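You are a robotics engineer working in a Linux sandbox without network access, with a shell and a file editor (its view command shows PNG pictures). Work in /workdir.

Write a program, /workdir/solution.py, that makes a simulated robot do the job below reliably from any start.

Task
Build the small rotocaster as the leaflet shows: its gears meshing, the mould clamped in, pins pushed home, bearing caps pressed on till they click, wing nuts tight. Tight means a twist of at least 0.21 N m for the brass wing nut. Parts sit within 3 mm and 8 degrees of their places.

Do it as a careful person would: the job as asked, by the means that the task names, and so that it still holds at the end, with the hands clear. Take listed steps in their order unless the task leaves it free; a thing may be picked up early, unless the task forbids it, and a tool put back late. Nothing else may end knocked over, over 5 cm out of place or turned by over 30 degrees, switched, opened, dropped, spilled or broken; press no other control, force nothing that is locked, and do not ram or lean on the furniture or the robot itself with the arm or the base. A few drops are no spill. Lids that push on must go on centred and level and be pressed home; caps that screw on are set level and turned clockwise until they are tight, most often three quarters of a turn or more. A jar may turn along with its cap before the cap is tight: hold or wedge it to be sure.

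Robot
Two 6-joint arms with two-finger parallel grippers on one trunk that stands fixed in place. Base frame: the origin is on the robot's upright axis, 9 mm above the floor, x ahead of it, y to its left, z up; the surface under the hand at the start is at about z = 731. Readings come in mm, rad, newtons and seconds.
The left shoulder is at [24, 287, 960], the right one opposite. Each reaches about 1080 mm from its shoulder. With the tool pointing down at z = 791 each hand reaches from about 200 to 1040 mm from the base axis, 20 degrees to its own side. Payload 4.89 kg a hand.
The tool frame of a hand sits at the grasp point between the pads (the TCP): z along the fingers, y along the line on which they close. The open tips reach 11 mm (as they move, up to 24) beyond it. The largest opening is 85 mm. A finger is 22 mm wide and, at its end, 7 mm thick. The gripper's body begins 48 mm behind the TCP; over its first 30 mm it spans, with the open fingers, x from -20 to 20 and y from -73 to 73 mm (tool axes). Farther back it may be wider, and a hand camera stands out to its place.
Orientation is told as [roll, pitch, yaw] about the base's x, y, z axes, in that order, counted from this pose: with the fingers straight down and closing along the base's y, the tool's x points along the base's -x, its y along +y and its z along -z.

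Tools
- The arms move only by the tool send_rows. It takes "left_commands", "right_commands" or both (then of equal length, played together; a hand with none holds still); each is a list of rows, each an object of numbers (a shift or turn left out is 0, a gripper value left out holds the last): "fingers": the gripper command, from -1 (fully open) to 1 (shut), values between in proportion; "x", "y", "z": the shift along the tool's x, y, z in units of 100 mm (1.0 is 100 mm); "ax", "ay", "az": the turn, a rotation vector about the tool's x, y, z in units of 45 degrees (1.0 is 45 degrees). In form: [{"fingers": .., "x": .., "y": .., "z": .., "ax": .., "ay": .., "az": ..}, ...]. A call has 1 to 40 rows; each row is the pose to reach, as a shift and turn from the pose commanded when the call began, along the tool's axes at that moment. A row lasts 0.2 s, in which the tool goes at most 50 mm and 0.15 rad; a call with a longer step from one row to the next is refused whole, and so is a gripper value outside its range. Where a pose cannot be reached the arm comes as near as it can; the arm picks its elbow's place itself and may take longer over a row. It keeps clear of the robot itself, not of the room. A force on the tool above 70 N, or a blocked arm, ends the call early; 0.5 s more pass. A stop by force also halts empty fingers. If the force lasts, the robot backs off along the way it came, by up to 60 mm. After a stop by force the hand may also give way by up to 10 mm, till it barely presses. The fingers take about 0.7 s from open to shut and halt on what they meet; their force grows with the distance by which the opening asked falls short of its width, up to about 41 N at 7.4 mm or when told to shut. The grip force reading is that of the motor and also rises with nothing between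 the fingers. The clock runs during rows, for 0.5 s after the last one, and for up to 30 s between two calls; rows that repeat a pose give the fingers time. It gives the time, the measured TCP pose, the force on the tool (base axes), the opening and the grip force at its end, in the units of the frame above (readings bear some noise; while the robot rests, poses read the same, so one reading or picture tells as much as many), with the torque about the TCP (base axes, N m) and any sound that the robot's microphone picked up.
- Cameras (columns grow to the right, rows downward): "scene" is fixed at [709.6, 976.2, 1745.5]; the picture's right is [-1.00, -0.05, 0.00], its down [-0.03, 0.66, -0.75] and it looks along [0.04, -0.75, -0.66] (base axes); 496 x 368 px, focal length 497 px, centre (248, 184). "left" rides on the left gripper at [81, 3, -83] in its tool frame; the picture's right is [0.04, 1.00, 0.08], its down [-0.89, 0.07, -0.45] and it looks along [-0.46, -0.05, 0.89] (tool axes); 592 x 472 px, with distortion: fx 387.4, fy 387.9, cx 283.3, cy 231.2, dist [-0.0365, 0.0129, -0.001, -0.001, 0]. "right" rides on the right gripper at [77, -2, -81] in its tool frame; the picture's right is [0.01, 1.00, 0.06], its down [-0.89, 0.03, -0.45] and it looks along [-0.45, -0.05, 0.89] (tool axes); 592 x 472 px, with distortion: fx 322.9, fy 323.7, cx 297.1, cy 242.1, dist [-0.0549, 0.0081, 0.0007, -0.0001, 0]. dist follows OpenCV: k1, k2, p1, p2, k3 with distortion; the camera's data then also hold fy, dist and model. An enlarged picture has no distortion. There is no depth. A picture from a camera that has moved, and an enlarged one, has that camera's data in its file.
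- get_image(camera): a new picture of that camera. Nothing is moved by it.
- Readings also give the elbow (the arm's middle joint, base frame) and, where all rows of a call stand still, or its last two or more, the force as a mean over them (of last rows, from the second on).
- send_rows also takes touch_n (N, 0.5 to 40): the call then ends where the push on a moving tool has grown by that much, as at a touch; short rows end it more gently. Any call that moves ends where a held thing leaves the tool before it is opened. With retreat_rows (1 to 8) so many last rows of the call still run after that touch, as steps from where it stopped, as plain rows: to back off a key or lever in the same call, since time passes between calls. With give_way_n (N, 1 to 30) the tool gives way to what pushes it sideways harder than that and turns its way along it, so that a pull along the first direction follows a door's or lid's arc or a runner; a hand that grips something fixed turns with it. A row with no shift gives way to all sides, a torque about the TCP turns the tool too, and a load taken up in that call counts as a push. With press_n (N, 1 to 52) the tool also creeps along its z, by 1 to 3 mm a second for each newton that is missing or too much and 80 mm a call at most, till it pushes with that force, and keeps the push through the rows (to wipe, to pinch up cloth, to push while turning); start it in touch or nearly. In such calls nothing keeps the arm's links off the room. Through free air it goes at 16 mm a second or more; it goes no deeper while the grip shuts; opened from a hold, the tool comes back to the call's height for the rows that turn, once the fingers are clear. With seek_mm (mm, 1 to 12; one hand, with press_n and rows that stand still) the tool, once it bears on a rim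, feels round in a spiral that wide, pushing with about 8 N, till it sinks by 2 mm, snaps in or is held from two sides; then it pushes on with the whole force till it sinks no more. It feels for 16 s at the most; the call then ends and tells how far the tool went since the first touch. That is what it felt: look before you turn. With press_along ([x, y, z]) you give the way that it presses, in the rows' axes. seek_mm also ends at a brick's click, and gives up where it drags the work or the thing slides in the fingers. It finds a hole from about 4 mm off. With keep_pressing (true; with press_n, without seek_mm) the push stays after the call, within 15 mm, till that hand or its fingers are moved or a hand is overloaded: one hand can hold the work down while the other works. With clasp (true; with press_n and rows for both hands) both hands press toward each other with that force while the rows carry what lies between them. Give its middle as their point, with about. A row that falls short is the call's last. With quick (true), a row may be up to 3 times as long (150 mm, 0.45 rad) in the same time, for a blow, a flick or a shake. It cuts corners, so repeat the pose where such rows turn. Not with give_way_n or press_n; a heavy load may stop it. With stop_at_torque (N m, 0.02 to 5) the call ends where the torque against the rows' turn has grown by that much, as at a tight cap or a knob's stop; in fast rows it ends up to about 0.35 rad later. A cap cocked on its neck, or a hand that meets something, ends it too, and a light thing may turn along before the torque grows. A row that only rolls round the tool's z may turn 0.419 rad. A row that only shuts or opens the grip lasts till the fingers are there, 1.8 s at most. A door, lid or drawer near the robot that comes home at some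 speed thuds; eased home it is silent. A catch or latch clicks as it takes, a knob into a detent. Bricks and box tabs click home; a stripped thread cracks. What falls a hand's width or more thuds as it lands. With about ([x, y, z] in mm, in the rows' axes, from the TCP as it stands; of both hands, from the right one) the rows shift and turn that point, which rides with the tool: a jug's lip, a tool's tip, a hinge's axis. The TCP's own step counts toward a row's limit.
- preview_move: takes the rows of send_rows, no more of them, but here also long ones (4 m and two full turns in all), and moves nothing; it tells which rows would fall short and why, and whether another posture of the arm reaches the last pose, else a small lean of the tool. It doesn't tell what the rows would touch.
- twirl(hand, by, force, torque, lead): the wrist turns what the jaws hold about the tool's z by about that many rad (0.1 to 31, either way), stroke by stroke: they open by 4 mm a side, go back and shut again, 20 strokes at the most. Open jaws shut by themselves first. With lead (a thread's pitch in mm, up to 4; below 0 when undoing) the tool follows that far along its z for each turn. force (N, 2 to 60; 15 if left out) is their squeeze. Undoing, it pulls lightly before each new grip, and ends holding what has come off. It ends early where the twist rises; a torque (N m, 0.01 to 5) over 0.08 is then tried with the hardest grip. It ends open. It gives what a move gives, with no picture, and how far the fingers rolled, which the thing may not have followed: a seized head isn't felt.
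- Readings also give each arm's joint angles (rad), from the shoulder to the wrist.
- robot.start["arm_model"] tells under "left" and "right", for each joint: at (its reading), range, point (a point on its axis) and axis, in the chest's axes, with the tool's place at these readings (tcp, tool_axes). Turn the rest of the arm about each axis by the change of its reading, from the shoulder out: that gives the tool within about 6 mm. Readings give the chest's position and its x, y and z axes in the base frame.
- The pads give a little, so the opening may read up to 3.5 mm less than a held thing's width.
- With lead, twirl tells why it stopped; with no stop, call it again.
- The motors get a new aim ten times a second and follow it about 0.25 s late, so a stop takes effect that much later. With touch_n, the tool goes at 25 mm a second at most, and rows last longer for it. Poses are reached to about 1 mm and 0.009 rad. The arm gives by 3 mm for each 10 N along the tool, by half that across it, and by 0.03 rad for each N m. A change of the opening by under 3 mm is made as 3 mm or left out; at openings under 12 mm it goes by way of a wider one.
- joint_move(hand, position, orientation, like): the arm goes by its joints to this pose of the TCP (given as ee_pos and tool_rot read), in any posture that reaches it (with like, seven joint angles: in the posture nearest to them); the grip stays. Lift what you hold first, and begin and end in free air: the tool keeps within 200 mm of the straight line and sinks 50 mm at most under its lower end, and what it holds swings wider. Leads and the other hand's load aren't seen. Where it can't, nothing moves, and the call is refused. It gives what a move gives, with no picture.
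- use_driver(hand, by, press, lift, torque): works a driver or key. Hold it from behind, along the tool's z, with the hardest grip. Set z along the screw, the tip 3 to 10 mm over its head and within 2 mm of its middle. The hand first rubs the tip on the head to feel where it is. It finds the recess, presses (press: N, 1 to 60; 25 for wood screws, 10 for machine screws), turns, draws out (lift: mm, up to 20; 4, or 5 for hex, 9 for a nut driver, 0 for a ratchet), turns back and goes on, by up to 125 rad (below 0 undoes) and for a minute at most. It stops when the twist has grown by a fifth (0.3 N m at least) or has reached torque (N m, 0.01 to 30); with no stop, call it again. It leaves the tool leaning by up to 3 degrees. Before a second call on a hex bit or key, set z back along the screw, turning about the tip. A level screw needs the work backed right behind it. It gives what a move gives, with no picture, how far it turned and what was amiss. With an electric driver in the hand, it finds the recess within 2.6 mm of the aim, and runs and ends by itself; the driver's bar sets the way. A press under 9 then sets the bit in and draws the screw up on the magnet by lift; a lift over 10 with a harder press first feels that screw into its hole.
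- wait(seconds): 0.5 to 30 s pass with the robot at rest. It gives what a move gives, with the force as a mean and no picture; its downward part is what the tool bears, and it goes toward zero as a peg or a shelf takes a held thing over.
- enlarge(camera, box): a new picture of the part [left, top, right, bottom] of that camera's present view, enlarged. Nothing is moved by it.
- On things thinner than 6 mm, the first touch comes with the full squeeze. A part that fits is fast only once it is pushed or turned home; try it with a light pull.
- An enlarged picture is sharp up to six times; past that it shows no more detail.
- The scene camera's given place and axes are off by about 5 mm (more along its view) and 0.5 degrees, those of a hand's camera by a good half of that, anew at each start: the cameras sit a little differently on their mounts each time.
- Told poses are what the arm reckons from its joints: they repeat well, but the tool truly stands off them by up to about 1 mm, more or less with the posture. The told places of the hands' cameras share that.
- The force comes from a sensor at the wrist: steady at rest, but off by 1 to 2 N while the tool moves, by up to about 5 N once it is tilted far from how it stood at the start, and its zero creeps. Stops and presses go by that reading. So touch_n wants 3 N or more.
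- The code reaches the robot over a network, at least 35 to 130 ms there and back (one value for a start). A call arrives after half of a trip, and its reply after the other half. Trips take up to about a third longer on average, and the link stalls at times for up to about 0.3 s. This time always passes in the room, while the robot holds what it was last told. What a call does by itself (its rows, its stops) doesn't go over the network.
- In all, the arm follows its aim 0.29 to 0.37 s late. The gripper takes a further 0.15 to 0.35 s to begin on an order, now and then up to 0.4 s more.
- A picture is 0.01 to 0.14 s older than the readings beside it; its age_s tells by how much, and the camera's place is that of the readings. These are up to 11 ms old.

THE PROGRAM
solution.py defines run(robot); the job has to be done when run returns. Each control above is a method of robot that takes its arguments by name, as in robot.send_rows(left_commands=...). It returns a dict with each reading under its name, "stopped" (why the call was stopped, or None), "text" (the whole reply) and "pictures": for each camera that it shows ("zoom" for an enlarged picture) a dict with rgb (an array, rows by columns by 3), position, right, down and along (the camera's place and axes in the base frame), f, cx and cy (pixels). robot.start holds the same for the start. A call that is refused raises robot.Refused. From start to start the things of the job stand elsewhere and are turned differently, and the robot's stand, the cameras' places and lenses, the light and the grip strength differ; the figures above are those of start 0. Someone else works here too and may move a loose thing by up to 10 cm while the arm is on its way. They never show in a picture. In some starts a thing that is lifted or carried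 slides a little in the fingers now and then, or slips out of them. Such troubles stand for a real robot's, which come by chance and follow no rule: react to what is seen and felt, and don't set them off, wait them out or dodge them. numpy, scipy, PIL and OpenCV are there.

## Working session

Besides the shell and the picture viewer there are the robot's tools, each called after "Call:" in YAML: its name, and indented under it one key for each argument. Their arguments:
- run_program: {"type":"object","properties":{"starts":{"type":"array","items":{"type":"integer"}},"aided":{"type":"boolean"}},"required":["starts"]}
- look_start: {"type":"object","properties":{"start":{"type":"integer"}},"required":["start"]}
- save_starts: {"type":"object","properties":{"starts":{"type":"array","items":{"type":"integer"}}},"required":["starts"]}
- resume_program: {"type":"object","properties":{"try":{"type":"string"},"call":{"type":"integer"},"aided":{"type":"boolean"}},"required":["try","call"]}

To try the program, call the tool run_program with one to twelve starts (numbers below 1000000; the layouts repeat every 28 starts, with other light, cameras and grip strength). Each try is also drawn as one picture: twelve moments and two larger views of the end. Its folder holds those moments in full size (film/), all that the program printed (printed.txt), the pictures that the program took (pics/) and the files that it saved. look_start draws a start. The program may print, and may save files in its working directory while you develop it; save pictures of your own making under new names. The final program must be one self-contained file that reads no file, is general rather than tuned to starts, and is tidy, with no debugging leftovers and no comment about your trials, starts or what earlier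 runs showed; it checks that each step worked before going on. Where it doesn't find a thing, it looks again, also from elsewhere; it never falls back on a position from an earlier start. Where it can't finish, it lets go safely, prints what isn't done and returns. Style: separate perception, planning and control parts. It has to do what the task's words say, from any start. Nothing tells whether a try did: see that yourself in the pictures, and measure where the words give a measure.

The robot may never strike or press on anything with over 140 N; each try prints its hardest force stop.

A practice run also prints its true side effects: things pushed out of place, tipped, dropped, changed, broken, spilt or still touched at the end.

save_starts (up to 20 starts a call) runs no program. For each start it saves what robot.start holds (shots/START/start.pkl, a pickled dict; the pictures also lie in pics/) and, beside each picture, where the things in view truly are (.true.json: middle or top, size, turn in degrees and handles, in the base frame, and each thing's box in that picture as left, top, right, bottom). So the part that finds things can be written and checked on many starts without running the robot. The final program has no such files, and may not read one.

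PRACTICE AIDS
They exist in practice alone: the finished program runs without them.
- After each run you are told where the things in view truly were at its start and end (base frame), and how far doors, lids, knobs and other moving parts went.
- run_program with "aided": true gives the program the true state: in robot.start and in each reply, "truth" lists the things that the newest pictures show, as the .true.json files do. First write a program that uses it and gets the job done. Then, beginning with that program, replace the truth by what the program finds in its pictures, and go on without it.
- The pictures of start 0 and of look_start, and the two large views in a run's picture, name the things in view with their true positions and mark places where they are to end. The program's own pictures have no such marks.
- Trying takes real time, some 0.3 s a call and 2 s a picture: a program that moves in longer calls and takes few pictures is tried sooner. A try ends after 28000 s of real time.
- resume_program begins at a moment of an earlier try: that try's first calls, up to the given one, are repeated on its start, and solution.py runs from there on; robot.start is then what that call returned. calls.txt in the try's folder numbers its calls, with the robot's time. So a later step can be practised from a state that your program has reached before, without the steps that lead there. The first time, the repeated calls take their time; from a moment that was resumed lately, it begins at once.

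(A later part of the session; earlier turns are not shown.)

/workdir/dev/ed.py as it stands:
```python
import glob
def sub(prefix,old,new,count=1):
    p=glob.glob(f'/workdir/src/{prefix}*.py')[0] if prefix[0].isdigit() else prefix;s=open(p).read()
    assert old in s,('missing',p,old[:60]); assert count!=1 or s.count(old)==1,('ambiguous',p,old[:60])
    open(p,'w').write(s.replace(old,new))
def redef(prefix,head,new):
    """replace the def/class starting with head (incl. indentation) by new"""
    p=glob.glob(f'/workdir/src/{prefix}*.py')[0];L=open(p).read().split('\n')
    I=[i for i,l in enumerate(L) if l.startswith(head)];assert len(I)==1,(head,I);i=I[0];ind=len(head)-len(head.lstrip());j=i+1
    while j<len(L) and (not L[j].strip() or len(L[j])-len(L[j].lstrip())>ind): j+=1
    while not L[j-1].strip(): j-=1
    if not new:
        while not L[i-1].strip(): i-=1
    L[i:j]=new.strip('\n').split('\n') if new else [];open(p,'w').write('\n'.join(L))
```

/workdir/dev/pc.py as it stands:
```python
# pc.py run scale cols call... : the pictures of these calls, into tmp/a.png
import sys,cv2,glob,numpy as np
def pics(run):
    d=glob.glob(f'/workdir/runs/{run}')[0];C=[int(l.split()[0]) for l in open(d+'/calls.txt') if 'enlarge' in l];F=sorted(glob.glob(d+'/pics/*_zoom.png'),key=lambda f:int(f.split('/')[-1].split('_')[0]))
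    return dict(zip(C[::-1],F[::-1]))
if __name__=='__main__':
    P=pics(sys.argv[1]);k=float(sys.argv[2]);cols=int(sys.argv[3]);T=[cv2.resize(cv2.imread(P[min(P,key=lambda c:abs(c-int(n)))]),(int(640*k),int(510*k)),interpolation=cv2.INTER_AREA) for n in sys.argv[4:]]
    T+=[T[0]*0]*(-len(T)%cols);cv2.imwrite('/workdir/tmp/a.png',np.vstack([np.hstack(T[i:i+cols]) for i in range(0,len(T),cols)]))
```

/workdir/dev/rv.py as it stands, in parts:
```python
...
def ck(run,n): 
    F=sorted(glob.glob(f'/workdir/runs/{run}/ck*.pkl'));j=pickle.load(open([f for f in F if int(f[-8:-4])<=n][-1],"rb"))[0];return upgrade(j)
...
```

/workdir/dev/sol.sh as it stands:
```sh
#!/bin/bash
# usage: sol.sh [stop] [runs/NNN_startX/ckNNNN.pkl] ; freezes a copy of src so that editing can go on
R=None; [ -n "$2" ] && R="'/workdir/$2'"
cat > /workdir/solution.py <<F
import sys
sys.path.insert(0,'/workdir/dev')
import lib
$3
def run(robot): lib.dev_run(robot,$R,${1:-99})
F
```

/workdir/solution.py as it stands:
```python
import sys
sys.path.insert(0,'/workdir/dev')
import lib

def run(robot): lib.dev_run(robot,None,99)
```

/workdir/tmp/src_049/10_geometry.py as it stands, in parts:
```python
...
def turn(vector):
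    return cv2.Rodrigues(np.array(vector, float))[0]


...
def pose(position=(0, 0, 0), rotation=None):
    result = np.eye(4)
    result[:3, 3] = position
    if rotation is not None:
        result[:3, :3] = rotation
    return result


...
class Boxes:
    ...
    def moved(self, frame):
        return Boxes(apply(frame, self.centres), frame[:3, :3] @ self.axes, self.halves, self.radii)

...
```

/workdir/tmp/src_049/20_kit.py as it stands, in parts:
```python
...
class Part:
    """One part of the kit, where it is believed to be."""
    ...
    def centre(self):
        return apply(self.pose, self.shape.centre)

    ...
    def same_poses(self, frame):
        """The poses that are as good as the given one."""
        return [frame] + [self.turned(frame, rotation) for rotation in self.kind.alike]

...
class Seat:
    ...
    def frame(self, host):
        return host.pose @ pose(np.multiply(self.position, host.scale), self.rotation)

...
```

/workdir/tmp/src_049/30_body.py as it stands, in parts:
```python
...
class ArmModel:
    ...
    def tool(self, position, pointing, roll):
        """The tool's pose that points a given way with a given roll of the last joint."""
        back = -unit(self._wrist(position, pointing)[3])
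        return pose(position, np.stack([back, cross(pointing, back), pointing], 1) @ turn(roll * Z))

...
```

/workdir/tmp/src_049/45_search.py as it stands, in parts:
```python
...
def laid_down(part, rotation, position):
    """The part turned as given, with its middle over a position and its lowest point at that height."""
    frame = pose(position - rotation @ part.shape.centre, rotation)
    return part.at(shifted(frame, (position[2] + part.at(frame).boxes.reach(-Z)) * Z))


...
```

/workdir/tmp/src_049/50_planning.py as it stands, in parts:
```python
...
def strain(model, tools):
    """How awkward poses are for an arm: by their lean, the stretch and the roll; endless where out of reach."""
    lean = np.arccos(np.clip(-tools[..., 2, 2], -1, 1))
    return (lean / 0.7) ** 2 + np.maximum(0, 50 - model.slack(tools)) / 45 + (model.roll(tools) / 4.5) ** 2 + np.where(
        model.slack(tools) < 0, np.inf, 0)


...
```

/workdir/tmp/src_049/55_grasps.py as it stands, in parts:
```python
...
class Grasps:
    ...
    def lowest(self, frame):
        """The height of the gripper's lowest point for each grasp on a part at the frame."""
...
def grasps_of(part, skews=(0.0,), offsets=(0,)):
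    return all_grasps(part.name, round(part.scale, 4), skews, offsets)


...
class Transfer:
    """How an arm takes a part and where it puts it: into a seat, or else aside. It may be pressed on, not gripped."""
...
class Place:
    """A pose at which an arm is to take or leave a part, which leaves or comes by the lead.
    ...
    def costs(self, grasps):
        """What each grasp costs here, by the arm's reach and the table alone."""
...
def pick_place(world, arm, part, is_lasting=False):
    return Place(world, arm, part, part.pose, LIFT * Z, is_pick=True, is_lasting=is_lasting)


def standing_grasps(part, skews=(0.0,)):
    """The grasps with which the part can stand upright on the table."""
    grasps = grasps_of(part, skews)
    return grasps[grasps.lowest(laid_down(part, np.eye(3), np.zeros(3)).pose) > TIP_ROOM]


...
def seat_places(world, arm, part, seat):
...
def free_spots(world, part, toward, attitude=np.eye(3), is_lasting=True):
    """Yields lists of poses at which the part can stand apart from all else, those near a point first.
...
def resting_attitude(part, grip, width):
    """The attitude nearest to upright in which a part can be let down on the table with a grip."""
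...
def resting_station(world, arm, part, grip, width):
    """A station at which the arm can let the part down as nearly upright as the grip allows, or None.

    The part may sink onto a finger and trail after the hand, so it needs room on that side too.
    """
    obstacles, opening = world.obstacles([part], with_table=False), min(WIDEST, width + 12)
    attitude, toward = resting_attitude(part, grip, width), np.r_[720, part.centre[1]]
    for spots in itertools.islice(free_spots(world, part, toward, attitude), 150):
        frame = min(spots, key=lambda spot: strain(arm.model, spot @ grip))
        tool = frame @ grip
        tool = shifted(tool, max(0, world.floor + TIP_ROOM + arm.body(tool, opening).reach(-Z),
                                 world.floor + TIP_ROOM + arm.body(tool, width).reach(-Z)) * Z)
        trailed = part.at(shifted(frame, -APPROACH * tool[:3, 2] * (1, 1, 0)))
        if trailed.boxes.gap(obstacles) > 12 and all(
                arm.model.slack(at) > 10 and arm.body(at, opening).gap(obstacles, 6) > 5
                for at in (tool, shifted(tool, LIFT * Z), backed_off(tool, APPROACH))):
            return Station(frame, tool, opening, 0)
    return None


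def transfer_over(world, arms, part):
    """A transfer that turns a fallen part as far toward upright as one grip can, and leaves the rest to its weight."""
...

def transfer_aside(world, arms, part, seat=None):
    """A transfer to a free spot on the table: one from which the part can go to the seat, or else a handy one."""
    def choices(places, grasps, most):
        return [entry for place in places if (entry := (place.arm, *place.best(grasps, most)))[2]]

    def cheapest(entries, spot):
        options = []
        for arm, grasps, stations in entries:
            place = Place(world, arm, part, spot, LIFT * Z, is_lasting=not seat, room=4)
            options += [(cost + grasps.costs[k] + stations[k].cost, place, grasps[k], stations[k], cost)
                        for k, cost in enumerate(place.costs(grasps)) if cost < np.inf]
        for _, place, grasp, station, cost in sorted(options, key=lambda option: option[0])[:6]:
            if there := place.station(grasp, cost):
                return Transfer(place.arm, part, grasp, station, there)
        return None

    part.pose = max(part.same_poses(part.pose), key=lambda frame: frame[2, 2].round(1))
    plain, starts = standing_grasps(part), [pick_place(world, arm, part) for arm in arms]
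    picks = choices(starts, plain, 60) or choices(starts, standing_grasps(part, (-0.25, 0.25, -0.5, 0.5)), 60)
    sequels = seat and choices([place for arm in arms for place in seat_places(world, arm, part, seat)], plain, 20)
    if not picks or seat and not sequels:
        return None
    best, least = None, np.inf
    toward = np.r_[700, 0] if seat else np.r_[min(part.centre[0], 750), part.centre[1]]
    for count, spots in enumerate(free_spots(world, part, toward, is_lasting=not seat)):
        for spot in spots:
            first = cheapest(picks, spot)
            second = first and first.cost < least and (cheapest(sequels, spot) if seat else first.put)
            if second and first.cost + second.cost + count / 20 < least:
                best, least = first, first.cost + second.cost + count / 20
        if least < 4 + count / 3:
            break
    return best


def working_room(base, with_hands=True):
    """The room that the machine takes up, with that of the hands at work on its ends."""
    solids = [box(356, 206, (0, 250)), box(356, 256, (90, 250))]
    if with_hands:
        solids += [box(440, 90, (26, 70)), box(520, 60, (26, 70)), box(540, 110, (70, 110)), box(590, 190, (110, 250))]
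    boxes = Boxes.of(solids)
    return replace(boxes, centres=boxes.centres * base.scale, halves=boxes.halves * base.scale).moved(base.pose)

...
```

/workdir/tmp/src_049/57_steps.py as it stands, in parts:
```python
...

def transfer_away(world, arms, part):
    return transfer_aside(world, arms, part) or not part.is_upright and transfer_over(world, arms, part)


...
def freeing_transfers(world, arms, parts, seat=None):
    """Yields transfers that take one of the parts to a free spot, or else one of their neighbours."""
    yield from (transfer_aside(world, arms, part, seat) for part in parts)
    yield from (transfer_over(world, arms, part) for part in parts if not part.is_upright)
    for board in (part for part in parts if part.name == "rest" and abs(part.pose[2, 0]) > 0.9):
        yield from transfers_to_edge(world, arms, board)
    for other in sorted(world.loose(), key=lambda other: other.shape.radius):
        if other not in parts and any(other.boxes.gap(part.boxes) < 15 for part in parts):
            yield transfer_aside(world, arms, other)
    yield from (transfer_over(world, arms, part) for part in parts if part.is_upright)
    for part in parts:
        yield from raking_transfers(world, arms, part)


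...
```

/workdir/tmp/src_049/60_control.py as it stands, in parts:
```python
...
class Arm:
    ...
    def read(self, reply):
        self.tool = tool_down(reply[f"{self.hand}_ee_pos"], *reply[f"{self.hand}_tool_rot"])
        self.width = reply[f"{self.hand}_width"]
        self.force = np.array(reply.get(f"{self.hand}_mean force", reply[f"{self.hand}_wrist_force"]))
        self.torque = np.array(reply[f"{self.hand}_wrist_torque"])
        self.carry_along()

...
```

```bash
cd /workdir; cat dev/lg.sh; grep -n -A14 "^\[525\]" runs/051_start207/log.txt | cut -c1-220 | head -60; sed -n 1,73p src/70_*.py
```

```text
#!/bin/bash
# lg.sh run [from] [to]: the log without the routine lines
awk -v a=${2:-0} -v b=${3:-99999} '{n=substr($1,2)+0; if(n>=a&&n<=b) print}' /workdir/runs/$1/log.txt | cut -c1-${W:-170}
415:[525] grip upright right -0.2 1.6 1.5 20.51
416-[526] drawn [-0.57  0.36  2.54] False
417-[531] == built 1 t 1068 real 1533 upright
418-[533] review mould 0.53 0.63 4.77
419-[533] review crank 0.63 0.56 2.28
420-[533] review short cap 0.9 0.51 1.81
421-[533] review pin 0.67 0.92 2.01
422-[533] review wing nut 0.55 0.57 1.8
423-[533] review wing nut 0.44 0.7 7.99
424-[533] machine 0.85 225 [-0.43  0.61  0.    0.   -0.    0.  ]
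425-[539] machine 0.93 729 [ 0.21 -0.98 -0.   -0.   -0.   -0.  ]
426-[539] review rest 0.82 1.54 0.55
427-[539] review rest 0.72 0.83 1.43
428-[539] review inner frame 0.67 1.75 1.07
429-[539] review mould 0.85 1.58 2.94
# ======================================================================================================================
# Control: taking parts, setting them down and fitting them in
# ======================================================================================================================

HOVER = 6.0
MOST_WEIGHT = 11.0
CAP_FORCE = 55.0
NUT_TWIST = 0.48
NUT_PITCH = 1.0
NUT_TURNS = 3.3
NUT_OPENING = 40.0


class Handler(Scout):
    """Moves parts about on the table."""

    def reach_for(self, transfer):
        """Takes the hand to the part, once a close look has shown that it is still there. Tells if it touched early."""
        arm, part, grasp = transfer.arm, transfer.part, transfer.grasp
        self.make_room(arm, transfer.pick.tool)
        self.travel(arm, backed_off(transfer.pick.tool, APPROACH), transfer.pick.opening)
        self.world.confirm(part, arm.look(part.corners, 20))
        moved = difference(part.pose, transfer.pick.frame, grasp.points)
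        if norm(moved[:3]) > 3 or norm(moved[3:]) > 0.1:
            raise Setback(f"the {part.name} has shifted")
        tool = grasp.tools(part.pose, skewed=True)
        return bool(arm.steer(backed_off(tool, 35), rest=0) or arm.move(tool, touch_n=8))

    def grip(self, transfer):
        arm, part, grasp = transfer.arm, transfer.part, transfer.grasp
        if not self.reach_for(transfer):
            arm.set_fingers(0)
            trace("grip", part.name, arm.hand, arm.width - grasp.widths, transfer.cost, grasp.costs, np.arccos(-0.99999 * arm.tool[2, 2]) / DEG)
            if grasp.widths - 3 < arm.width < grasp.skewed_widths + 2:
                part.pose = arm.tool @ inverse(grasp.frames)
                return arm.take(part)
        self.release(arm, max(transfer.pick.opening, arm.width + 6))
        if part in self.world.loose():
            self.world.forget(part)
        raise Setback(f"the fingers didn't close properly on the {part.name}")

    def carry(self, transfer, lead):
        """Takes the part to where its way into its new place begins."""
        arm, part = transfer.arm, transfer.part
        self.grip(transfer)
        if not all(arm.draw(way, MOST_WEIGHT) for way in (way_from_under(self.world, arm), LIFT * Z) if way.any()):
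            self.release(arm, transfer.pick.opening)
            self.world.forget(part)
            raise Setback(f"the {part.name} is caught on something")
        self.make_room(arm, transfer.put.tool)
        self.travel(arm, shifted(transfer.put.tool, lead))

    def back_off(self, arm):
        arm.move(within_reach(arm.model, backed_off(arm.aim, APPROACH)), rest=2)
        arm.aim = arm.tool

    def release(self, arm, opening):
        arm.held = None
        if arm.width < opening - 1:
            arm.set_fingers(opening)
        self.back_off(arm)

    def set_down(self, arm, station):
        """Lowers the held part, which may have slid in the fingers, till it touches the table, and lets go."""
        part = arm.held
        if not arm.steer(shifted(station.tool, 16 * Z), rest=0, touch_n=5):
            arm.shift(-18 * Z, 2, touch_n=4)
        self.release(arm, station.opening)
        part.pose = station.frame
        if abs(part.pose[2, 2]) < 0.999:
            return self.world.forget(part)
        self.world.confirm(part, arm.look(part.corners, 20))
```

```bash
cd /workdir/dev; export OMP_NUM_THREADS=1 OPENBLAS_NUM_THREADS=1; cat > t5.py <<'E'
from rv import *
run,n=sys.argv[1],int(sys.argv[2])
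np.set_printoptions(precision=2,suppress=True,linewidth=160)
for yaw in range(0,360,45):
    j=ck(run,n);w=j.world
    p=laid_down(Part("upright",w.scale,np.eye(4)),turn(yaw*DEG*Z)@turn(-np.pi/2*Y),np.array([767,-328,w.floor]))
    w.parts.append(p)
    t0=time.time()
    t=transfer_aside(w,j.arms,p); kind='aside'
    if not t: t=transfer_over(w,j.arms,p);kind='over'
    if t: print(yaw,kind,t.arm.hand,t.grasp.points,t.grasp.frames[:3,2],'picklean',round(np.degrees(np.arccos(-t.pick.tool[2,2]))),'putlean',round(np.degrees(np.arccos(-t.put.tool[2,2]))),'up',t.put.frame[2,:3],t.put.frame[:3,3],round(time.time()-t0))
    else: print(yaw,'none')
E
python3 t5.py 051_start207 531; python3 pc.py 051_start207 0.6 3 497 522 547 572 597 622
```

```text
0 aside right [ 0.    0.   96.79] [-0.77  0.   -0.64] picklean 40 putlean 50 up [0. 0. 1.] [ 735.   -350.    743.29] 0
45 aside right [ 0.    0.   96.79] [-0.87  0.   -0.5 ] picklean 30 putlean 60 up [0. 0. 1.] [ 760.   -325.    743.29] 0
90 over right [ 0.    0.   96.79] [-0.98  0.    0.17] picklean 10 putlean 65 up [ 0.57 -0.    0.82] [ 729.71 -332.51  748.28] 4
135 aside right [ 0.    0.   96.79] [-0.94  0.   -0.34] picklean 20 putlean 70 up [0. 0. 1.] [ 760.   -325.    743.29] 0
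180 over right [ 0.    0.   96.79] [-0.98  0.    0.17] picklean 10 putlean 65 up [ 0.57 -0.    0.82] [ 700.02 -300.    748.28] 0
225 over right [ 0.    0.   96.79] [-0.98  0.    0.17] picklean 10 putlean 65 up [ 0.57 -0.    0.82] [ 700.02 -300.    748.28] 4
270 aside right [ 0.    0.   96.79] [-0.77  0.   -0.64] picklean 40 putlean 50 up [0. 0. 1.] [ 760.   -325.    743.29] 0
315 aside right [ 0.    0.   96.79] [-0.87  0.   -0.5 ] picklean 30 putlean 60 up [0. 0. 1.] [ 760.   -325.    743.29] 0
```

View /workdir/tmp/a.png

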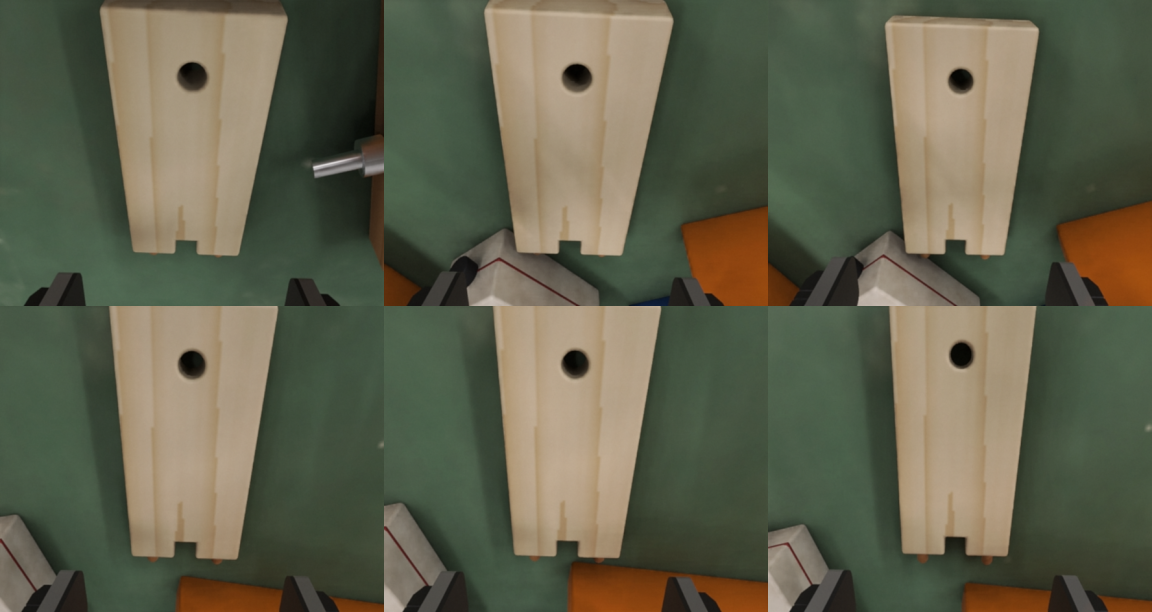

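```bash
cd /workdir; cp -r src tmp/src_051; cd dev; cat > /tmp/e1.py <<'E'
from ed import *
redef("55","def transfer_aside(",'''def choices(places, grasps, most):
    """For each place that has room for some of the grasps: the arm, the best of them and their stations."""
    return [entry for place in places if (entry := (place.arm, *place.best(grasps, most)))[2]]


def transfer_to_spot(world, part, picks, sequels, spot_lists):
    """The best transfer from one of the picks to a spot: one that suits a sequel, or a lasting one if none is given."""
    def cheapest(entries, spot):
        options = []
        for arm, grasps, stations in entries:
            place = Place(world, arm, part, spot, LIFT * Z, is_lasting=not sequels, room=4)
            options += [(cost + grasps.costs[k] + stations[k].cost, place, grasps[k], stations[k], cost)
                        for k, cost in enumerate(place.costs(grasps)) if cost < np.inf]
        for _, place, grasp, station, cost in sorted(options, key=lambda option: option[0])[:6]:
            if there := place.station(grasp, cost):
                return Transfer(place.arm, part, grasp, station, there)
        return None

    best, least = None, np.inf
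    for count, spots in enumerate(spot_lists):
        for spot in spots:
            first = cheapest(picks, spot)
            second = first and first.cost < least and (cheapest(sequels, spot) if sequels else first.put)
            if second and first.cost + second.cost + count / 20 < least:
                best, least = first, first.cost + second.cost + count / 20
        if least < 4 + count / 3:
            break
    return best


def transfer_aside(world, arms, part, seat=None):
    """A transfer that stands the part on a free spot: one from which it can go to the seat, or else a handy one."""
    part.pose = max(part.same_poses(part.pose), key=lambda frame: frame[2, 2].round(1))
    plain, starts = standing_grasps(part), [pick_place(world, arm, part) for arm in arms]
    picks = choices(starts, plain, 60) or choices(starts, standing_grasps(part, (-0.25, 0.25, -0.5, 0.5)), 60)
    sequels = seat and choices([place for arm in arms for place in seat_places(world, arm, part, seat)], plain, 20)
    if not picks or seat and not sequels:
        return None
    toward = np.r_[700, 0] if seat else np.r_[min(part.centre[0], 750), part.centre[1]]
    return transfer_to_spot(world, part, picks, sequels, free_spots(world, part, toward, is_lasting=not seat))


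def transfer_round(world, arms, part):
    """A transfer that leaves a fallen part on its side, but in such a place and way that a hand can stand it up."""
    toward, grasps = np.r_[700, part.centre[1]], standing_grasps(part)
    stands = [Place(world, arm, part, spot, LIFT * Z, room=4, lean=1.1)
              for spots in itertools.islice(free_spots(world, part, toward), 0, 60, 20)
              for spot in spots[::3] for arm in arms]
    sequels = choices(stands, grasps[grasps.lowest(part.pose) > world.floor + TIP_ROOM], 6)
    picks = sequels and choices([pick_place(world, arm, part) for arm in arms], grasps_of(part), 20)
    spot_lists = itertools.islice(free_spots(world, part, toward, part.pose[:3, :3]), 40)
    return transfer_to_spot(world, part, picks, sequels, spot_lists) if picks else None
''')
sub("55",'''    The part may sink onto a finger and trail after the hand, so it needs room on that side too.
    """
    obstacles, opening = world.obstacles([part], with_table=False), min(WIDEST, width + 12)
    attitude, toward = resting_attitude(part, grip, width), np.r_[720, part.centre[1]]
    for spots in itertools.islice(free_spots(world, part, toward, attitude), 150):
        frame = min(spots, key=lambda spot: strain(arm.model, spot @ grip))
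''','''    The part may sink onto a finger and trail after the hand, so it needs room on that side too. The more often it has
    been moved, the more is left to chance.
    """
    obstacles, opening = world.obstacles([part], with_table=False), min(WIDEST, width + 12)
    chance = np.clip(world.moved.count(part.name) / 2 - 1, 0, 2)
    attitude, toward = resting_attitude(part, grip, width), DICE.normal((720, part.centre[1]), 50 * chance)
    for spots in itertools.islice(free_spots(world, part, toward, attitude), 150):
        frame = min(spots, key=lambda spot: DICE.normal(strain(arm.model, spot @ grip), chance))
''')
sub("57",'''def transfer_away(world, arms, part):
    return transfer_aside(world, arms, part) or not part.is_upright and transfer_over(world, arms, part)
''','''def righting_transfer(world, arms, part):
    return not part.is_upright and (transfer_round(world, arms, part) or transfer_over(world, arms, part))


def transfer_away(world, arms, part):
    return transfer_aside(world, arms, part) or righting_transfer(world, arms, part)
''')
sub("57",'''    yield from (transfer_over(world, arms, part) for part in parts if not part.is_upright)
''','''    yield from (righting_transfer(world, arms, part) for part in parts)
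''')
E
PYTHONPATH=. python3 /tmp/e1.py; grep -n "choices\b" ../src/*.py | head -20
export OMP_NUM_THREADS=1 OPENBLAS_NUM_THREADS=1; cat > t5.py <<'E'
from rv import *
run,n=sys.argv[1],int(sys.argv[2]); name=sys.argv[3]
np.set_printoptions(precision=2,suppress=True,linewidth=160)
for att in (turn(-np.pi/2*Y),turn(np.pi/2*X),turn(np.pi*X)):
  for yaw in range(0,360,45):
    j=ck(run,n);w=j.world
    p=laid_down(Part(name,w.scale,np.eye(4)),turn(yaw*DEG*Z)@att,np.array([float(sys.argv[4]),float(sys.argv[5]),w.floor]))
    w.parts.append(p)
    for step in range(3):
        t0=time.time()
        for kind,f in (('aside',transfer_aside),('round',transfer_round),('over',transfer_over)):
            t=f(w,j.arms,p)
            if t: break
        if not t: print(yaw,'none',round(time.time()-t0));break
        print('   '*step,yaw,kind,t.arm.hand,t.grasp.points,t.grasp.frames[:3,2],'picklean',round(np.degrees(np.arccos(-t.pick.tool[2,2]*.9999))),'putlean',round(np.degrees(np.arccos(-t.put.tool[2,2]*.9999))),'up',t.put.frame[2,:3],t.put.frame[:3,3],round(time.time()-t0))
        p.pose=t.put.frame
        if kind!='round':break
E
python3 t5.py 051_start207 531 upright 767 -328
```

```text
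../src/55_grasps.py:392:def choices(places, grasps, most):
../src/55_grasps.py:426:    picks = choices(starts, plain, 60) or choices(starts, standing_grasps(part, (-0.25, 0.25, -0.5, 0.5)), 60)
../src/55_grasps.py:427:    sequels = seat and choices([place for arm in arms for place in seat_places(world, arm, part, seat)], plain, 20)
../src/55_grasps.py:440:    sequels = choices(stands, grasps[grasps.lowest(part.pose) > world.floor + TIP_ROOM], 6)
../src/55_grasps.py:441:    picks = sequels and choices([pick_place(world, arm, part) for arm in arms], grasps_of(part), 20)
 0 aside right [ 0.    0.   96.79] [-0.77  0.   -0.64] picklean 40 putlean 50 up [0. 0. 1.] [ 735.   -350.    743.29] 0
 45 aside right [ 0.    0.   96.79] [-0.87  0.   -0.5 ] picklean 30 putlean 60 up [0. 0. 1.] [ 760.   -325.    743.29] 0
 90 round right [ 0.    0.   96.79] [-0.98  0.    0.17] picklean 10 putlean 10 up [1. 0. 0.] [ 735.   -239.02  752.  ] 5
    90 aside right [ 0.    0.   96.79] [-0.87  0.   -0.5 ] picklean 30 putlean 60 up [0. 0. 1.] [ 735.   -300.    743.29] 0
 135 aside right [ 0.    0.   96.79] [-0.94  0.   -0.34] picklean 20 putlean 70 up [0. 0. 1.] [ 760.   -325.    743.29] 0
 180 round right [ 0.    0.   96.79] [-0.98  0.    0.17] picklean 10 putlean 10 up [1. 0. 0.] [ 735.   -360.98  752.  ] 1
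    180 aside right [ 0.    0.   96.79] [-0.87  0.   -0.5 ] picklean 30 putlean 60 up [0. 0. 1.] [ 735.   -300.    743.29] 0
 225 round right [ 0.    0.   96.79] [-0.98  0.    0.17] picklean 10 putlean 10 up [1. 0. 0.] [ 719.22 -333.9   752.  ] 5
    225 aside right [ 0.    0.   96.79] [-0.77  0.   -0.64] picklean 40 putlean 50 up [0. 0. 1.] [ 735.   -275.    743.29] 0
 270 aside right [ 0.    0.   96.79] [-0.77  0.   -0.64] picklean 40 putlean 50 up [0. 0. 1.] [ 760.   -325.    743.29] 0
 315 aside right [ 0.    0.   96.79] [-0.87  0.   -0.5 ] picklean 30 putlean 60 up [0. 0. 1.] [ 760.   -325.    743.29] 0
 0 aside right [ 0.    0.   90.98] [-0.   -0.94 -0.34] picklean 20 putlean 70 up [0. 0. 1.] [ 760.   -325.    743.29] 0
 45 aside right [ 0.   15.49 96.79] [-0.   -0.77 -0.64] picklean 40 putlean 50 up [0. 0. 1.] [ 760.   -325.    743.29] 0
 90 round right [ 0.    0.   90.98] [-0.   -0.98  0.17] picklean 10 putlean 10 up [0. 1. 0.] [ 710.   -385.98  770.39] 5
    90 aside right [ 0.    0.   90.98] [-0.   -0.77 -0.64] picklean 40 putlean 50 up [0. 0. 1.] [ 710.   -325.    743.29] 0
 135 round right [ 0.    0.   90.98] [-0.   -0.98  0.17] picklean 10 putlean 10 up [0. 1. 0.] [ 725.78 -383.9   770.39] 6
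    135 aside right [ 0.    0.   90.98] [-0.   -0.77 -0.64] picklean 40 putlean 50 up [0. 0. 1.] [ 710.   -325.    743.29] 0
 180 aside right [ 0.    0.   90.98] [-0.   -0.77 -0.64] picklean 40 putlean 50 up [0. 0. 1.] [ 760.   -325.    743.29] 0
 225 aside right [ 0.    0.   90.98] [-0.   -0.5  -0.87] picklean 60 putlean 30 up [0. 0. 1.] [ 760.   -325.    743.29] 0
 270 aside right [ 0.    0.   90.98] [-0.   -0.64 -0.77] picklean 50 putlean 40 up [0. 0. 1.] [ 760.   -325.    743.29] 0
 315 aside right [ 0.    0.   90.98] [-0.   -0.77 -0.64] picklean 40 putlean 50 up [0. 0. 1.] [ 760.   -325.    743.29] 0
 0 over right [ 0.    0.   96.79] [ 0.64 -0.    0.77] picklean 40 putlean 65 up [-0.97  0.    0.26] [ 658.99 -245.55  751.7 ] 1
 45 over right [ 0.    0.   96.79] [ 0.64 -0.    0.77] picklean 40 putlean 65 up [-0.97  0.    0.26] [ 658.99 -304.45  751.7 ] 1
 90 over right [  0.   -15.49  96.79] [0.   0.64 0.77] picklean 40 putlean 65 up [ 0.   -0.97  0.26] [ 683.99 -304.45  769.46] 2
 135 over right [  0.   -15.49  96.79] [0.   0.64 0.77] picklean 40 putlean 65 up [ 0.   -0.97  0.26] [ 658.99 -329.45  769.46] 1
 180 over right [ 0.    0.   96.79] [-0.64  0.    0.77] picklean 40 putlean 65 up [ 0.97 -0.    0.26] [ 658.99 -304.45  751.7 ] 1
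 225 over right [ 0.    0.   96.79] [-0.64  0.    0.77] picklean 40 putlean 65 up [ 0.97 -0.    0.26] [ 658.99 -304.45  751.7 ] 1
 270 over right [ 0.    0.   90.98] [-0.   -0.77  0.64] picklean 50 putlean 65 up [0.   0.91 0.42] [ 712.14 -302.63  767.85] 1
 315 over right [ 0.   15.49 96.79] [-0.   -0.64  0.77] picklean 40 putlean 65 up [0.   0.97 0.26] [ 658.99 -270.55  769.46] 1
```

```bash
cd /workdir; dev/sol.sh 3 runs/051_start207/ck0506.pkl; cd dev; export OMP_NUM_THREADS=1 OPENBLAS_NUM_THREADS=1; sed -i 's/range(0,360,45)/range(10,360,90)/' t5.py; (for n in "long cap" "short cap" pin "wing nut" "clamp bar" mould rest; do echo == $n; timeout 400 python3 t5.py 051_start207 531 "$n" 790 -370; done > /tmp/t5.out 2>&1 &) ; sleep 1
```

```text
(no output)
```

Call:
resume_program:
  try: "051_start207"
  call: 506

```text
start 207: the program ran to its end; ended at 1215 s after 110 calls; force stops 0; side effects: none; picture: runs/052_start207/film.png
truly, at the start (base frame, mm): caster base middle [899.0, 139.0, 769.0], turned -91.0 degrees; caster upright middle [737.0, -73.0, 804.0], turned -133.0 degrees; locking pin middle [614.0, 88.0, 751.0], turned -113.0 degrees; loading rest middle [850.0, -224.0, 795.0], turned -7.0 degrees; caster upright middle [857.0, -101.0, 804.0], turned 6.0 degrees; locking pin middle [613.0, 248.0, 751.0], turned 77.0 degrees; loading rest middle [987.0, -234.0, 795.0], turned 6.0 degrees; outer frame middle [770.0, 409.0, 759.0], turned 6.0 degrees; inner frame middle [704.0, -250.0, 777.0], turned 28.0 degrees; trial mould middle [835.0, -396.0, 765.0], turned -167.0 degrees; clamp bar middle [655.0, -5.0, 748.0], turned -44.0 degrees; caster crank middle [816.0, 569.0, 753.0], turned 99.0 degrees; long bearing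 cap middle [680.0, 96.0, 750.0], turned -12.0 degrees; long bearing cap middle [750.0, 70.0, 750.0], turned -57.0 degrees; short bearing cap middle [984.0, -110.0, 750.0], turned -24.0 degrees; short bearing cap middle [754.0, 208.0, 750.0], turned -175.0 degrees
truly, at the end (base frame, mm): caster base middle [702.0, 45.0, 769.0], turned -85.0 degrees; caster upright middle [714.0, -95.0, 823.0], turned 95.0 degrees; locking pin middle [689.0, 199.0, 781.0], turned 177.0 degrees; loading rest middle [850.0, -224.0, 795.0], turned -7.0 degrees; caster upright middle [691.0, 185.0, 823.0], turned 96.0 degrees; locking pin middle [810.0, 250.0, 751.0], turned 120.0 degrees; loading rest middle [785.0, -477.0, 795.0], turned -90.0 degrees; outer frame middle [770.0, 409.0, 759.0], turned 6.0 degrees; inner frame middle [960.0, -176.0, 777.0], turned 30.0 degrees; trial mould middle [836.0, -397.0, 765.0], turned -166.0 degrees; clamp bar middle [660.0, -425.0, 748.0], turned -180.0 degrees; caster crank middle [816.0, 569.0, 753.0], turned 99.0 degrees; long bearing cap middle [985.0, 426.0, 750.0], turned 0.0 degrees; long bearing cap middle [910.0, -326.0, 750.0], turned 0.0 degrees; short bearing cap middle [910.0, -24.0, 750.0], turned 90.0 degrees; short bearing cap middle [735.0, 550.0, 750.0], turned -60.0 degrees
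calls 616 t 1214 real 727 setbacks 0
```

```bash
cd /workdir; cut -c1-150 /tmp/t5.out | grep -v "^ [0-9]* aside" | awk '{$4="";print}' | cut -c1-150; R=$(ls runs | tail -1); W=150 dev/lg.sh $R | grep -v "review\|machine"
```

```text
== long cap 
10 over right  0. 7.74] [-0.98 -0.17 0. ] picklean 10 putlean 60 up [0.49 0.09 0.87] [ 756.36 -348.68 749.93] 1
100 over right  0. 7.74] [-0.98 0. 0.17] picklean 10 putlean 60 up [ 0.64 -0. 0.77] [ 705.69 -302.49 748.89] 0
190 over right  0. 7.74] [-0.98 0.17 0. ] picklean 10 putlean 60 up [ 0.49 -0.09 0.87] [ 706.19 -324.33 749.93] 0
280 over right  0. 7.74] [-0.98 0. -0.17] picklean 10 putlean 65 up [ 0.26 -0. 0.97] [ 758.26 -349. 745.54] 0
10 over right  0. 7.74] [-0. -1. 0.] picklean 1 putlean 65 up [0. 0.42 0.91] [ 757.17 -351.64 754.74] 1
100 over right  0. 7.74] [ 0. -1. 0.] picklean 1 putlean 60 up [-0. 0.5 0.87] [ 731.65 -373.06 756.84] 1
190 over right  0. 7.74] [-0. -0.94 -0.34] picklean 20 putlean 50 up [0. 0.34 0.94] [ 710. -322.35 752.56] 1
280 over right  0. 7.74] [-0. -1. 0.] picklean 1 putlean 60 up [0. 0.5 0.87] [ 781.65 -323.07 756.84] 1
10 over right  0. 7.74] [0. 0.34 0.94] picklean 20 putlean 60 up [-0. -0.98 -0.17] [ 752.37 -350. 772.67] 0
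100 over right  0. 7.74] [-0.17 0. 0.98] picklean 10 putlean 65 up [ 0.97 -0. -0.26] [ 753.52 -346.26 755.71] 0
190 over right  0. 7.74] [-0. -0.34 0.94] picklean 20 putlean 60 up [ 0. 0.98 -0.17] [ 752.37 -350. 772.67] 0
280 over right  0. 7.74] [ 0.17 -0. 0.98] picklean 10 putlean 65 up [-0.97 0. -0.26] [ 753.52 -346.26 755.71] 0
== short cap 
10 over right  0. 7.74] [-1. 0. 0.] picklean 1 putlean 60 up [ 0.5 -0. 0.87] [ 781.65 -323.07 753.93] 1
100 over right  0. 7.74] [-1. 0. -0.] picklean 1 putlean 65 up [ 0.42 -0. 0.91] [ 757.17 -351.64 752.29] 1
190 over right  0. 7.74] [-1. 0. 0.] picklean 1 putlean 60 up [0.5 0. 0.87] [ 706.13 -325. 753.93] 1
280 over right  0. 7.74] [-0.94 0. -0.34] picklean 20 putlean 50 up [ 0.34 -0. 0.94] [ 711.32 -322.71 750.57] 1
10 over right  0. 7.74] [-0. -0.98 0.17] picklean 10 putlean 60 up [0. 0.64 0.77] [ 780.69 -297.51 748.26] 0
100 over right  0. 7.74] [-0.17 -0.98 0. ] picklean 10 putlean 60 up [0.09 0.49 0.87] [ 756.19 -324.33 748.95] 0
190 over right  0. 7.74] [-0. -0.98 -0.17] picklean 10 putlean 65 up [0. 0.26 0.97] [ 758.26 -349. 745.29] 0
280 over right  0. 7.74] [ 0.17 -0.98 0. ] picklean 10 putlean 60 up [-0.09 0.49 0.87] [ 706.36 -323.68 748.95] 0
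10 over right  0. 7.74] [0. 0.17 0.98] picklean 10 putlean 65 up [-0. -0.97 -0.26] [ 753.52 -346.26 754.77] 0
100 over right  0. 7.74] [-0.34 0. 0.94] picklean 20 putlean 65 up [ 1. -0. -0.09] [ 778.32 -328.86 765.85] 0
190 over right  0. 7.74] [-0. -0.17 0.98] picklean 10 putlean 65 up [ 0. 0.97 -0.26] [ 753.52 -346.26 754.77] 0
280 over right  0. 7.74] [ 0.34 -0. 0.94] picklean 20 putlean 65 up [-1. 0. -0.09] [ 753.32 -353.86 765.85] 0
== pin  
100 round right  0. 0. ] [-0.98 0. 0.17] picklean 10 putlean 10 up [1. 0. 0.] [ 710. -375. 782.] 1
100 aside right  0. 0. ] [-0.5 -0. -0.87] picklean 60 putlean 30 up [0. 0. 1.] [ 710. -368.22 752. ] 0
190 round right  0. 0. ] [-0.98 0. 0.17] picklean 10 putlean 10 up [1. 0. 0.] [ 710. -375. 782.] 1
190 aside right  0. 0. ] [-0.64 -0. -0.77] picklean 50 putlean 40 up [0. 0. 1.] [ 729.13 -353.39 752. ] 0
280 round right  0. 0. ] [-0.98 0.17 -0. ] picklean 10 putlean 10 up [1. 0. 0.] [ 710. -375. 782.] 1
280 aside right  0. 0. ] [-0.5 -0. -0.87] picklean 60 putlean 30 up [0. 0. 1.] [ 710. -368.22 752. ] 0
10 over right  0. 0. ] [ 0. -0.17 -0.98] picklean 10 putlean 10 up [0. 0. 1.] [ 710. -381.78 752. ] 1
280 none 1 
10 over right  0. 0. ] [ 0. -0.17 -0.98] picklean 10 putlean 10 up [0. 0. 1.] [ 710. -381.78 752. ] 1
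280 none 1 
== wing nut 
10 over right  4.84 3.39] [-0.98 -0.17 0. ] picklean 10 putlean 55 up [0.56 0.1 0.82] [ 757.32 -421.81 747.72] 1
100 round right  0. 3.87] [-0.94 0. 0.34] picklean 20 putlean 20 up [1. 0. 0.] [ 715.56 -370.33 757.66] 2
100 aside right  9.68 0. 10.65] [-0.5 0. -0.87] picklean 60 putlean 30 up [0. 0. 1.] [ 710. -350. 743.29] 0
190 over right  -4.84 3.39] [-0.98 0.17 0. ] picklean 10 putlean 55 up [ 0.56 -0.1 0.82] [ 706.81 -372.32 747.72] 1
280 over right  0. 3.87] [-0.98 0. -0.17] picklean 10 putlean 65 up [ 0.26 -0. 0.97] [ 808.37 -324.06 745.01] 1
10 none 0 
100 over right  4.84 3.39] [-0. -1. 0.] picklean 1 putlean 60 up [0. 0.5 0.87] [ 708.19 -253.14 746.63] 0
190 over right  0. 0. 11.61] [-0. -0.98 -0.17] picklean 10 putlean 65 up [0. 0.26 0.97] [ 660. -201.88 745.01] 0
280 over right  4.84 3.39] [ 0. -1. 0.] picklean 1 putlean 60 up [-0. 0.5 0.87] [ 756.86 -348.18 746.63] 0
10 none 0 
100 over right  0. 3.87] [-0.17 0. 0.98] picklean 10 putlean 65 up [ 0.97 -0. -0.26] [ 803.93 -321.49 760.32] 0
190 none 0 
280 over right  0. 3.87] [ 0.17 -0. 0.98] picklean 10 putlean 65 up [-0.97 0. -0.26] [ 803.93 -321.49 760.32] 0
== clamp bar 
10 over right  0. 5.81] [-0.98 -0.17 0. ] picklean 10 putlean 60 up [0.49 0.09 0.87] [ 757.27 -324.01 753.09] 1
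100 none 0 
190 over right  0. 5.81] [-0.98 0.17 0. ] picklean 10 putlean 60 up [ 0.49 -0.09 0.87] [ 732.14 -299.5 753.09] 0
280 none 0 
10 round right  0. 5.81] [-0. -0.98 -0.17] picklean 10 putlean 10 up [0. 1. 0.] [ 714.45 -371.27 801.36] 0
10 aside right  0. 5.81] [-0. -0.5 -0.87] picklean 60 putlean 30 up [0. 0. 1.] [ 710. -375. 743.29] 0
100 round right  0. 5.81] [-0. -1. 0.] picklean 1 putlean 1 up [0. 1. 0.] [ 714.45 -371.27 801.36] 1
100 aside right  0. 5.81] [-0. -0.5 -0.87] picklean 60 putlean 30 up [0. 0. 1.] [ 710. -375. 743.29] 0
190 round right  0. 5.81] [-0. -1. 0.] picklean 1 putlean 1 up [0. 1. 0.] [ 714.45 -371.27 801.36] 1
190 aside right  0. 5.81] [-0. -0.5 -0.87] picklean 60 putlean 30 up [0. 0. 1.] [ 710. -375. 743.29] 0
10 over right  0. 5.81] [0. 0.34 0.94] picklean 20 putlean 65 up [-0. -1. -0.09] [ 754.21 -350. 802.15] 0
100 over right  0. -24.2 5.81] [0. 0.64 0.77] picklean 40 putlean 65 up [ 0. -0.97 0.26] [857.2 45.14 799.38] 1
190 over right  0. 5.81] [-0. -0.34 0.94] picklean 20 putlean 65 up [ 0. 1. -0.09] [ 754.21 -350. 802.15] 0
280 over right  0. 24.2 5.81] [-0. -0.64 0.77] picklean 40 putlean 65 up [0. 0.97 0.26] [857.2 45.14 799.38] 1
== mould  
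190 round right  0. 37.26] [-1. 0. 0.] picklean 1 putlean 1 up [1. 0. 0.] [ 755.92 -382.61 784.91] 4
190 aside right  0. 0. 37.26] [-0.64 0. -0.77] picklean 50 putlean 40 up [0. 0. 1.] [ 735. -378.87 743.29] 0
10 over right  13.55 22.26] [ 0.17 -0.98 0. ] picklean 10 putlean 65 up [-0.07 0.42 0.91] [ 749.28 -300.15 756.42] 1
100 over right  0. 13.55 22.26] [-0.34 -0.94 0. ] picklean 20 putlean 65 up [0.14 0.4 0.91] [ 726.04 -325.61 758.91] 1
190 none 1 
280 over right  13.55 22.26] [-0.17 -0.98 0. ] picklean 10 putlean 65 up [0.07 0.42 0.91] [ 753.04 -306.59 756.42] 1
10 over right  0. 37.26] [0.77 0. 0.64] picklean 50 putlean 65 up [-0.91 0. 0.42] [ 713.19 -325. 782.2 ] 0
100 over right  0. 37.26] [-0.17 0. 0.98] picklean 10 putlean 65 up [ 0.97 0. -0.26] [ 712.49 -325. 795.01] 1
190 over right  0. 37.26] [-0.77 0. 0.64] picklean 50 putlean 65 up [0.91 0. 0.42] [ 716.46 -325. 781.01] 0
280 over right  0. 0. 37.26] [0.34 0. 0.94] picklean 20 putlean 60 up [-0.98 0. -0.17] [ 713.75 -325. 797.24] 0
== rest  
10 none 1 
100 none 0 
190 none 0 
280 none 0 
10 over left  0. -60.01 92.92] [0. 0.77 0.64] picklean 50 putlean 65 up [ 0. -0.91 0.42] [ 710. -302.28 811.71] 1
100 over right  0. -29.04 92.92] [0. 0.87 0.5 ] picklean 60 putlean 65 up [ 0. -0.82 0.57] [ 941.87 -425. 805.13] 1
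190 over left  0. 60.01 92.92] [-0. -0.77 0.64] picklean 50 putlean 65 up [0. 0.91 0.42] [ 710. -302.28 811.71] 1
280 over right  0. 29.04 92.92] [-0. -0.87 0.5 ] picklean 60 putlean 65 up [0. 0.82 0.57] [ 941.87 -425. 805.13] 1
[506] == built 1 t 0 real 554 upright
[514] spot upright 0.86 1.47 [ 766.84 -327.63  751.3 ]
[520] stray upright 0.87 1.49 [ 766.85 -327.57    8.04] [ 1. -0.  0.] True
[522] confirm upright 0.82
[525] grip upright right 0.1 1.39 1.5 20.28
[526] drawn [-0.39 -0.16  1.29] False
[531] == built 1 t 1073 real 596 upright
[539] spot upright 0.85 1.56 [ 735.52 -299.9   751.66]
[545] stray upright 0.79 1.5 [ 735.41 -299.95    8.04] [1.   0.01 0.  ] True
[547] confirm upright 0.84
[550] grip upright right -0.2 5.02 2.25 39.99
[551] drawn [0.05 0.78 1.18] False
[555] measure 94 u78 b93
[555] line up [-0.69 -0.12 14.04] [-0.38  0.8  -0.43]
[561] measure 95 u82 b94
[561] line up [-0.41  0.26 -0.49] [0.46 0.04 0.23]
[569] measure 95 u81 b94
[569] line up [ 0.03 -0.02 -0.45] [-0.03 -0.19 -0.35]
[570] in [-0.07 -0.04 -0.15]
[575] measure 90 u80 b94 u63
[575] seated upright [ 0.11 -0.19 -0.34] [ 0.05  0.07 -0.72]
[575] == built 2 t 1149 real 658
[579] confirm pin 0.95
[582] grip pin left -0.22 1.43 1.17 10.2
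[583] drawn [-0.09 -0.48  0.35] False
[587] measure 83 p82 b89 u88
[587] line up [-0.27 15.04  0.43] [0.11 0.37 0.47]
[593] measure 89 p79 b88 u91
[593] line up [-0.03 -0.16 -1.99] [ 2.48  0.09 -0.21]
[597] measure 86 p86 b90 u93
[597] line up [-0.01 -0.32  2.08] [-2.58 -0.37  0.04]
[601] measure 88 p85 b86 u91
[601] line up [-0.13  1.15 -1.32] [-0.63  0.22  0.05]
[605] in [ 0.13 -0.29 -1.13]
[609] pushed [  1.5 -13.8   1.8] False
[616] measure! 82 p64 b90 u79
[616] seated pin [ 1.3   0.43 -2.25] [-19.64   4.71   3.53]
[616] == built 3 t 1214 real 727
```

```bash
cd /workdir; python3 dev/build.py | grep -v "unused name"; wc -l solution.py; python3 -c "import ast;ast.parse(open('solution.py').read())"; grep -n "trace\|open(\|pickle\|import " solution.py | head -20; cp solution.py tmp/solution_053.py; cp -r src tmp/src_053
```

```text
unused __getitem__
3191 lines
3190 solution.py
6:import copy
7:import itertools
8:from contextlib import contextmanager
9:from dataclasses import dataclass, field, replace
10:from functools import cached_property, lru_cache, partial
12:import cv2
13:import numpy as np
14:from scipy.optimize import least_squares
15:from scipy.spatial.transform import Rotation
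1764:        np.log(np.trace(np.linalg.inv(edge_information(part, eye, focus, spread, screens) + information)))
```

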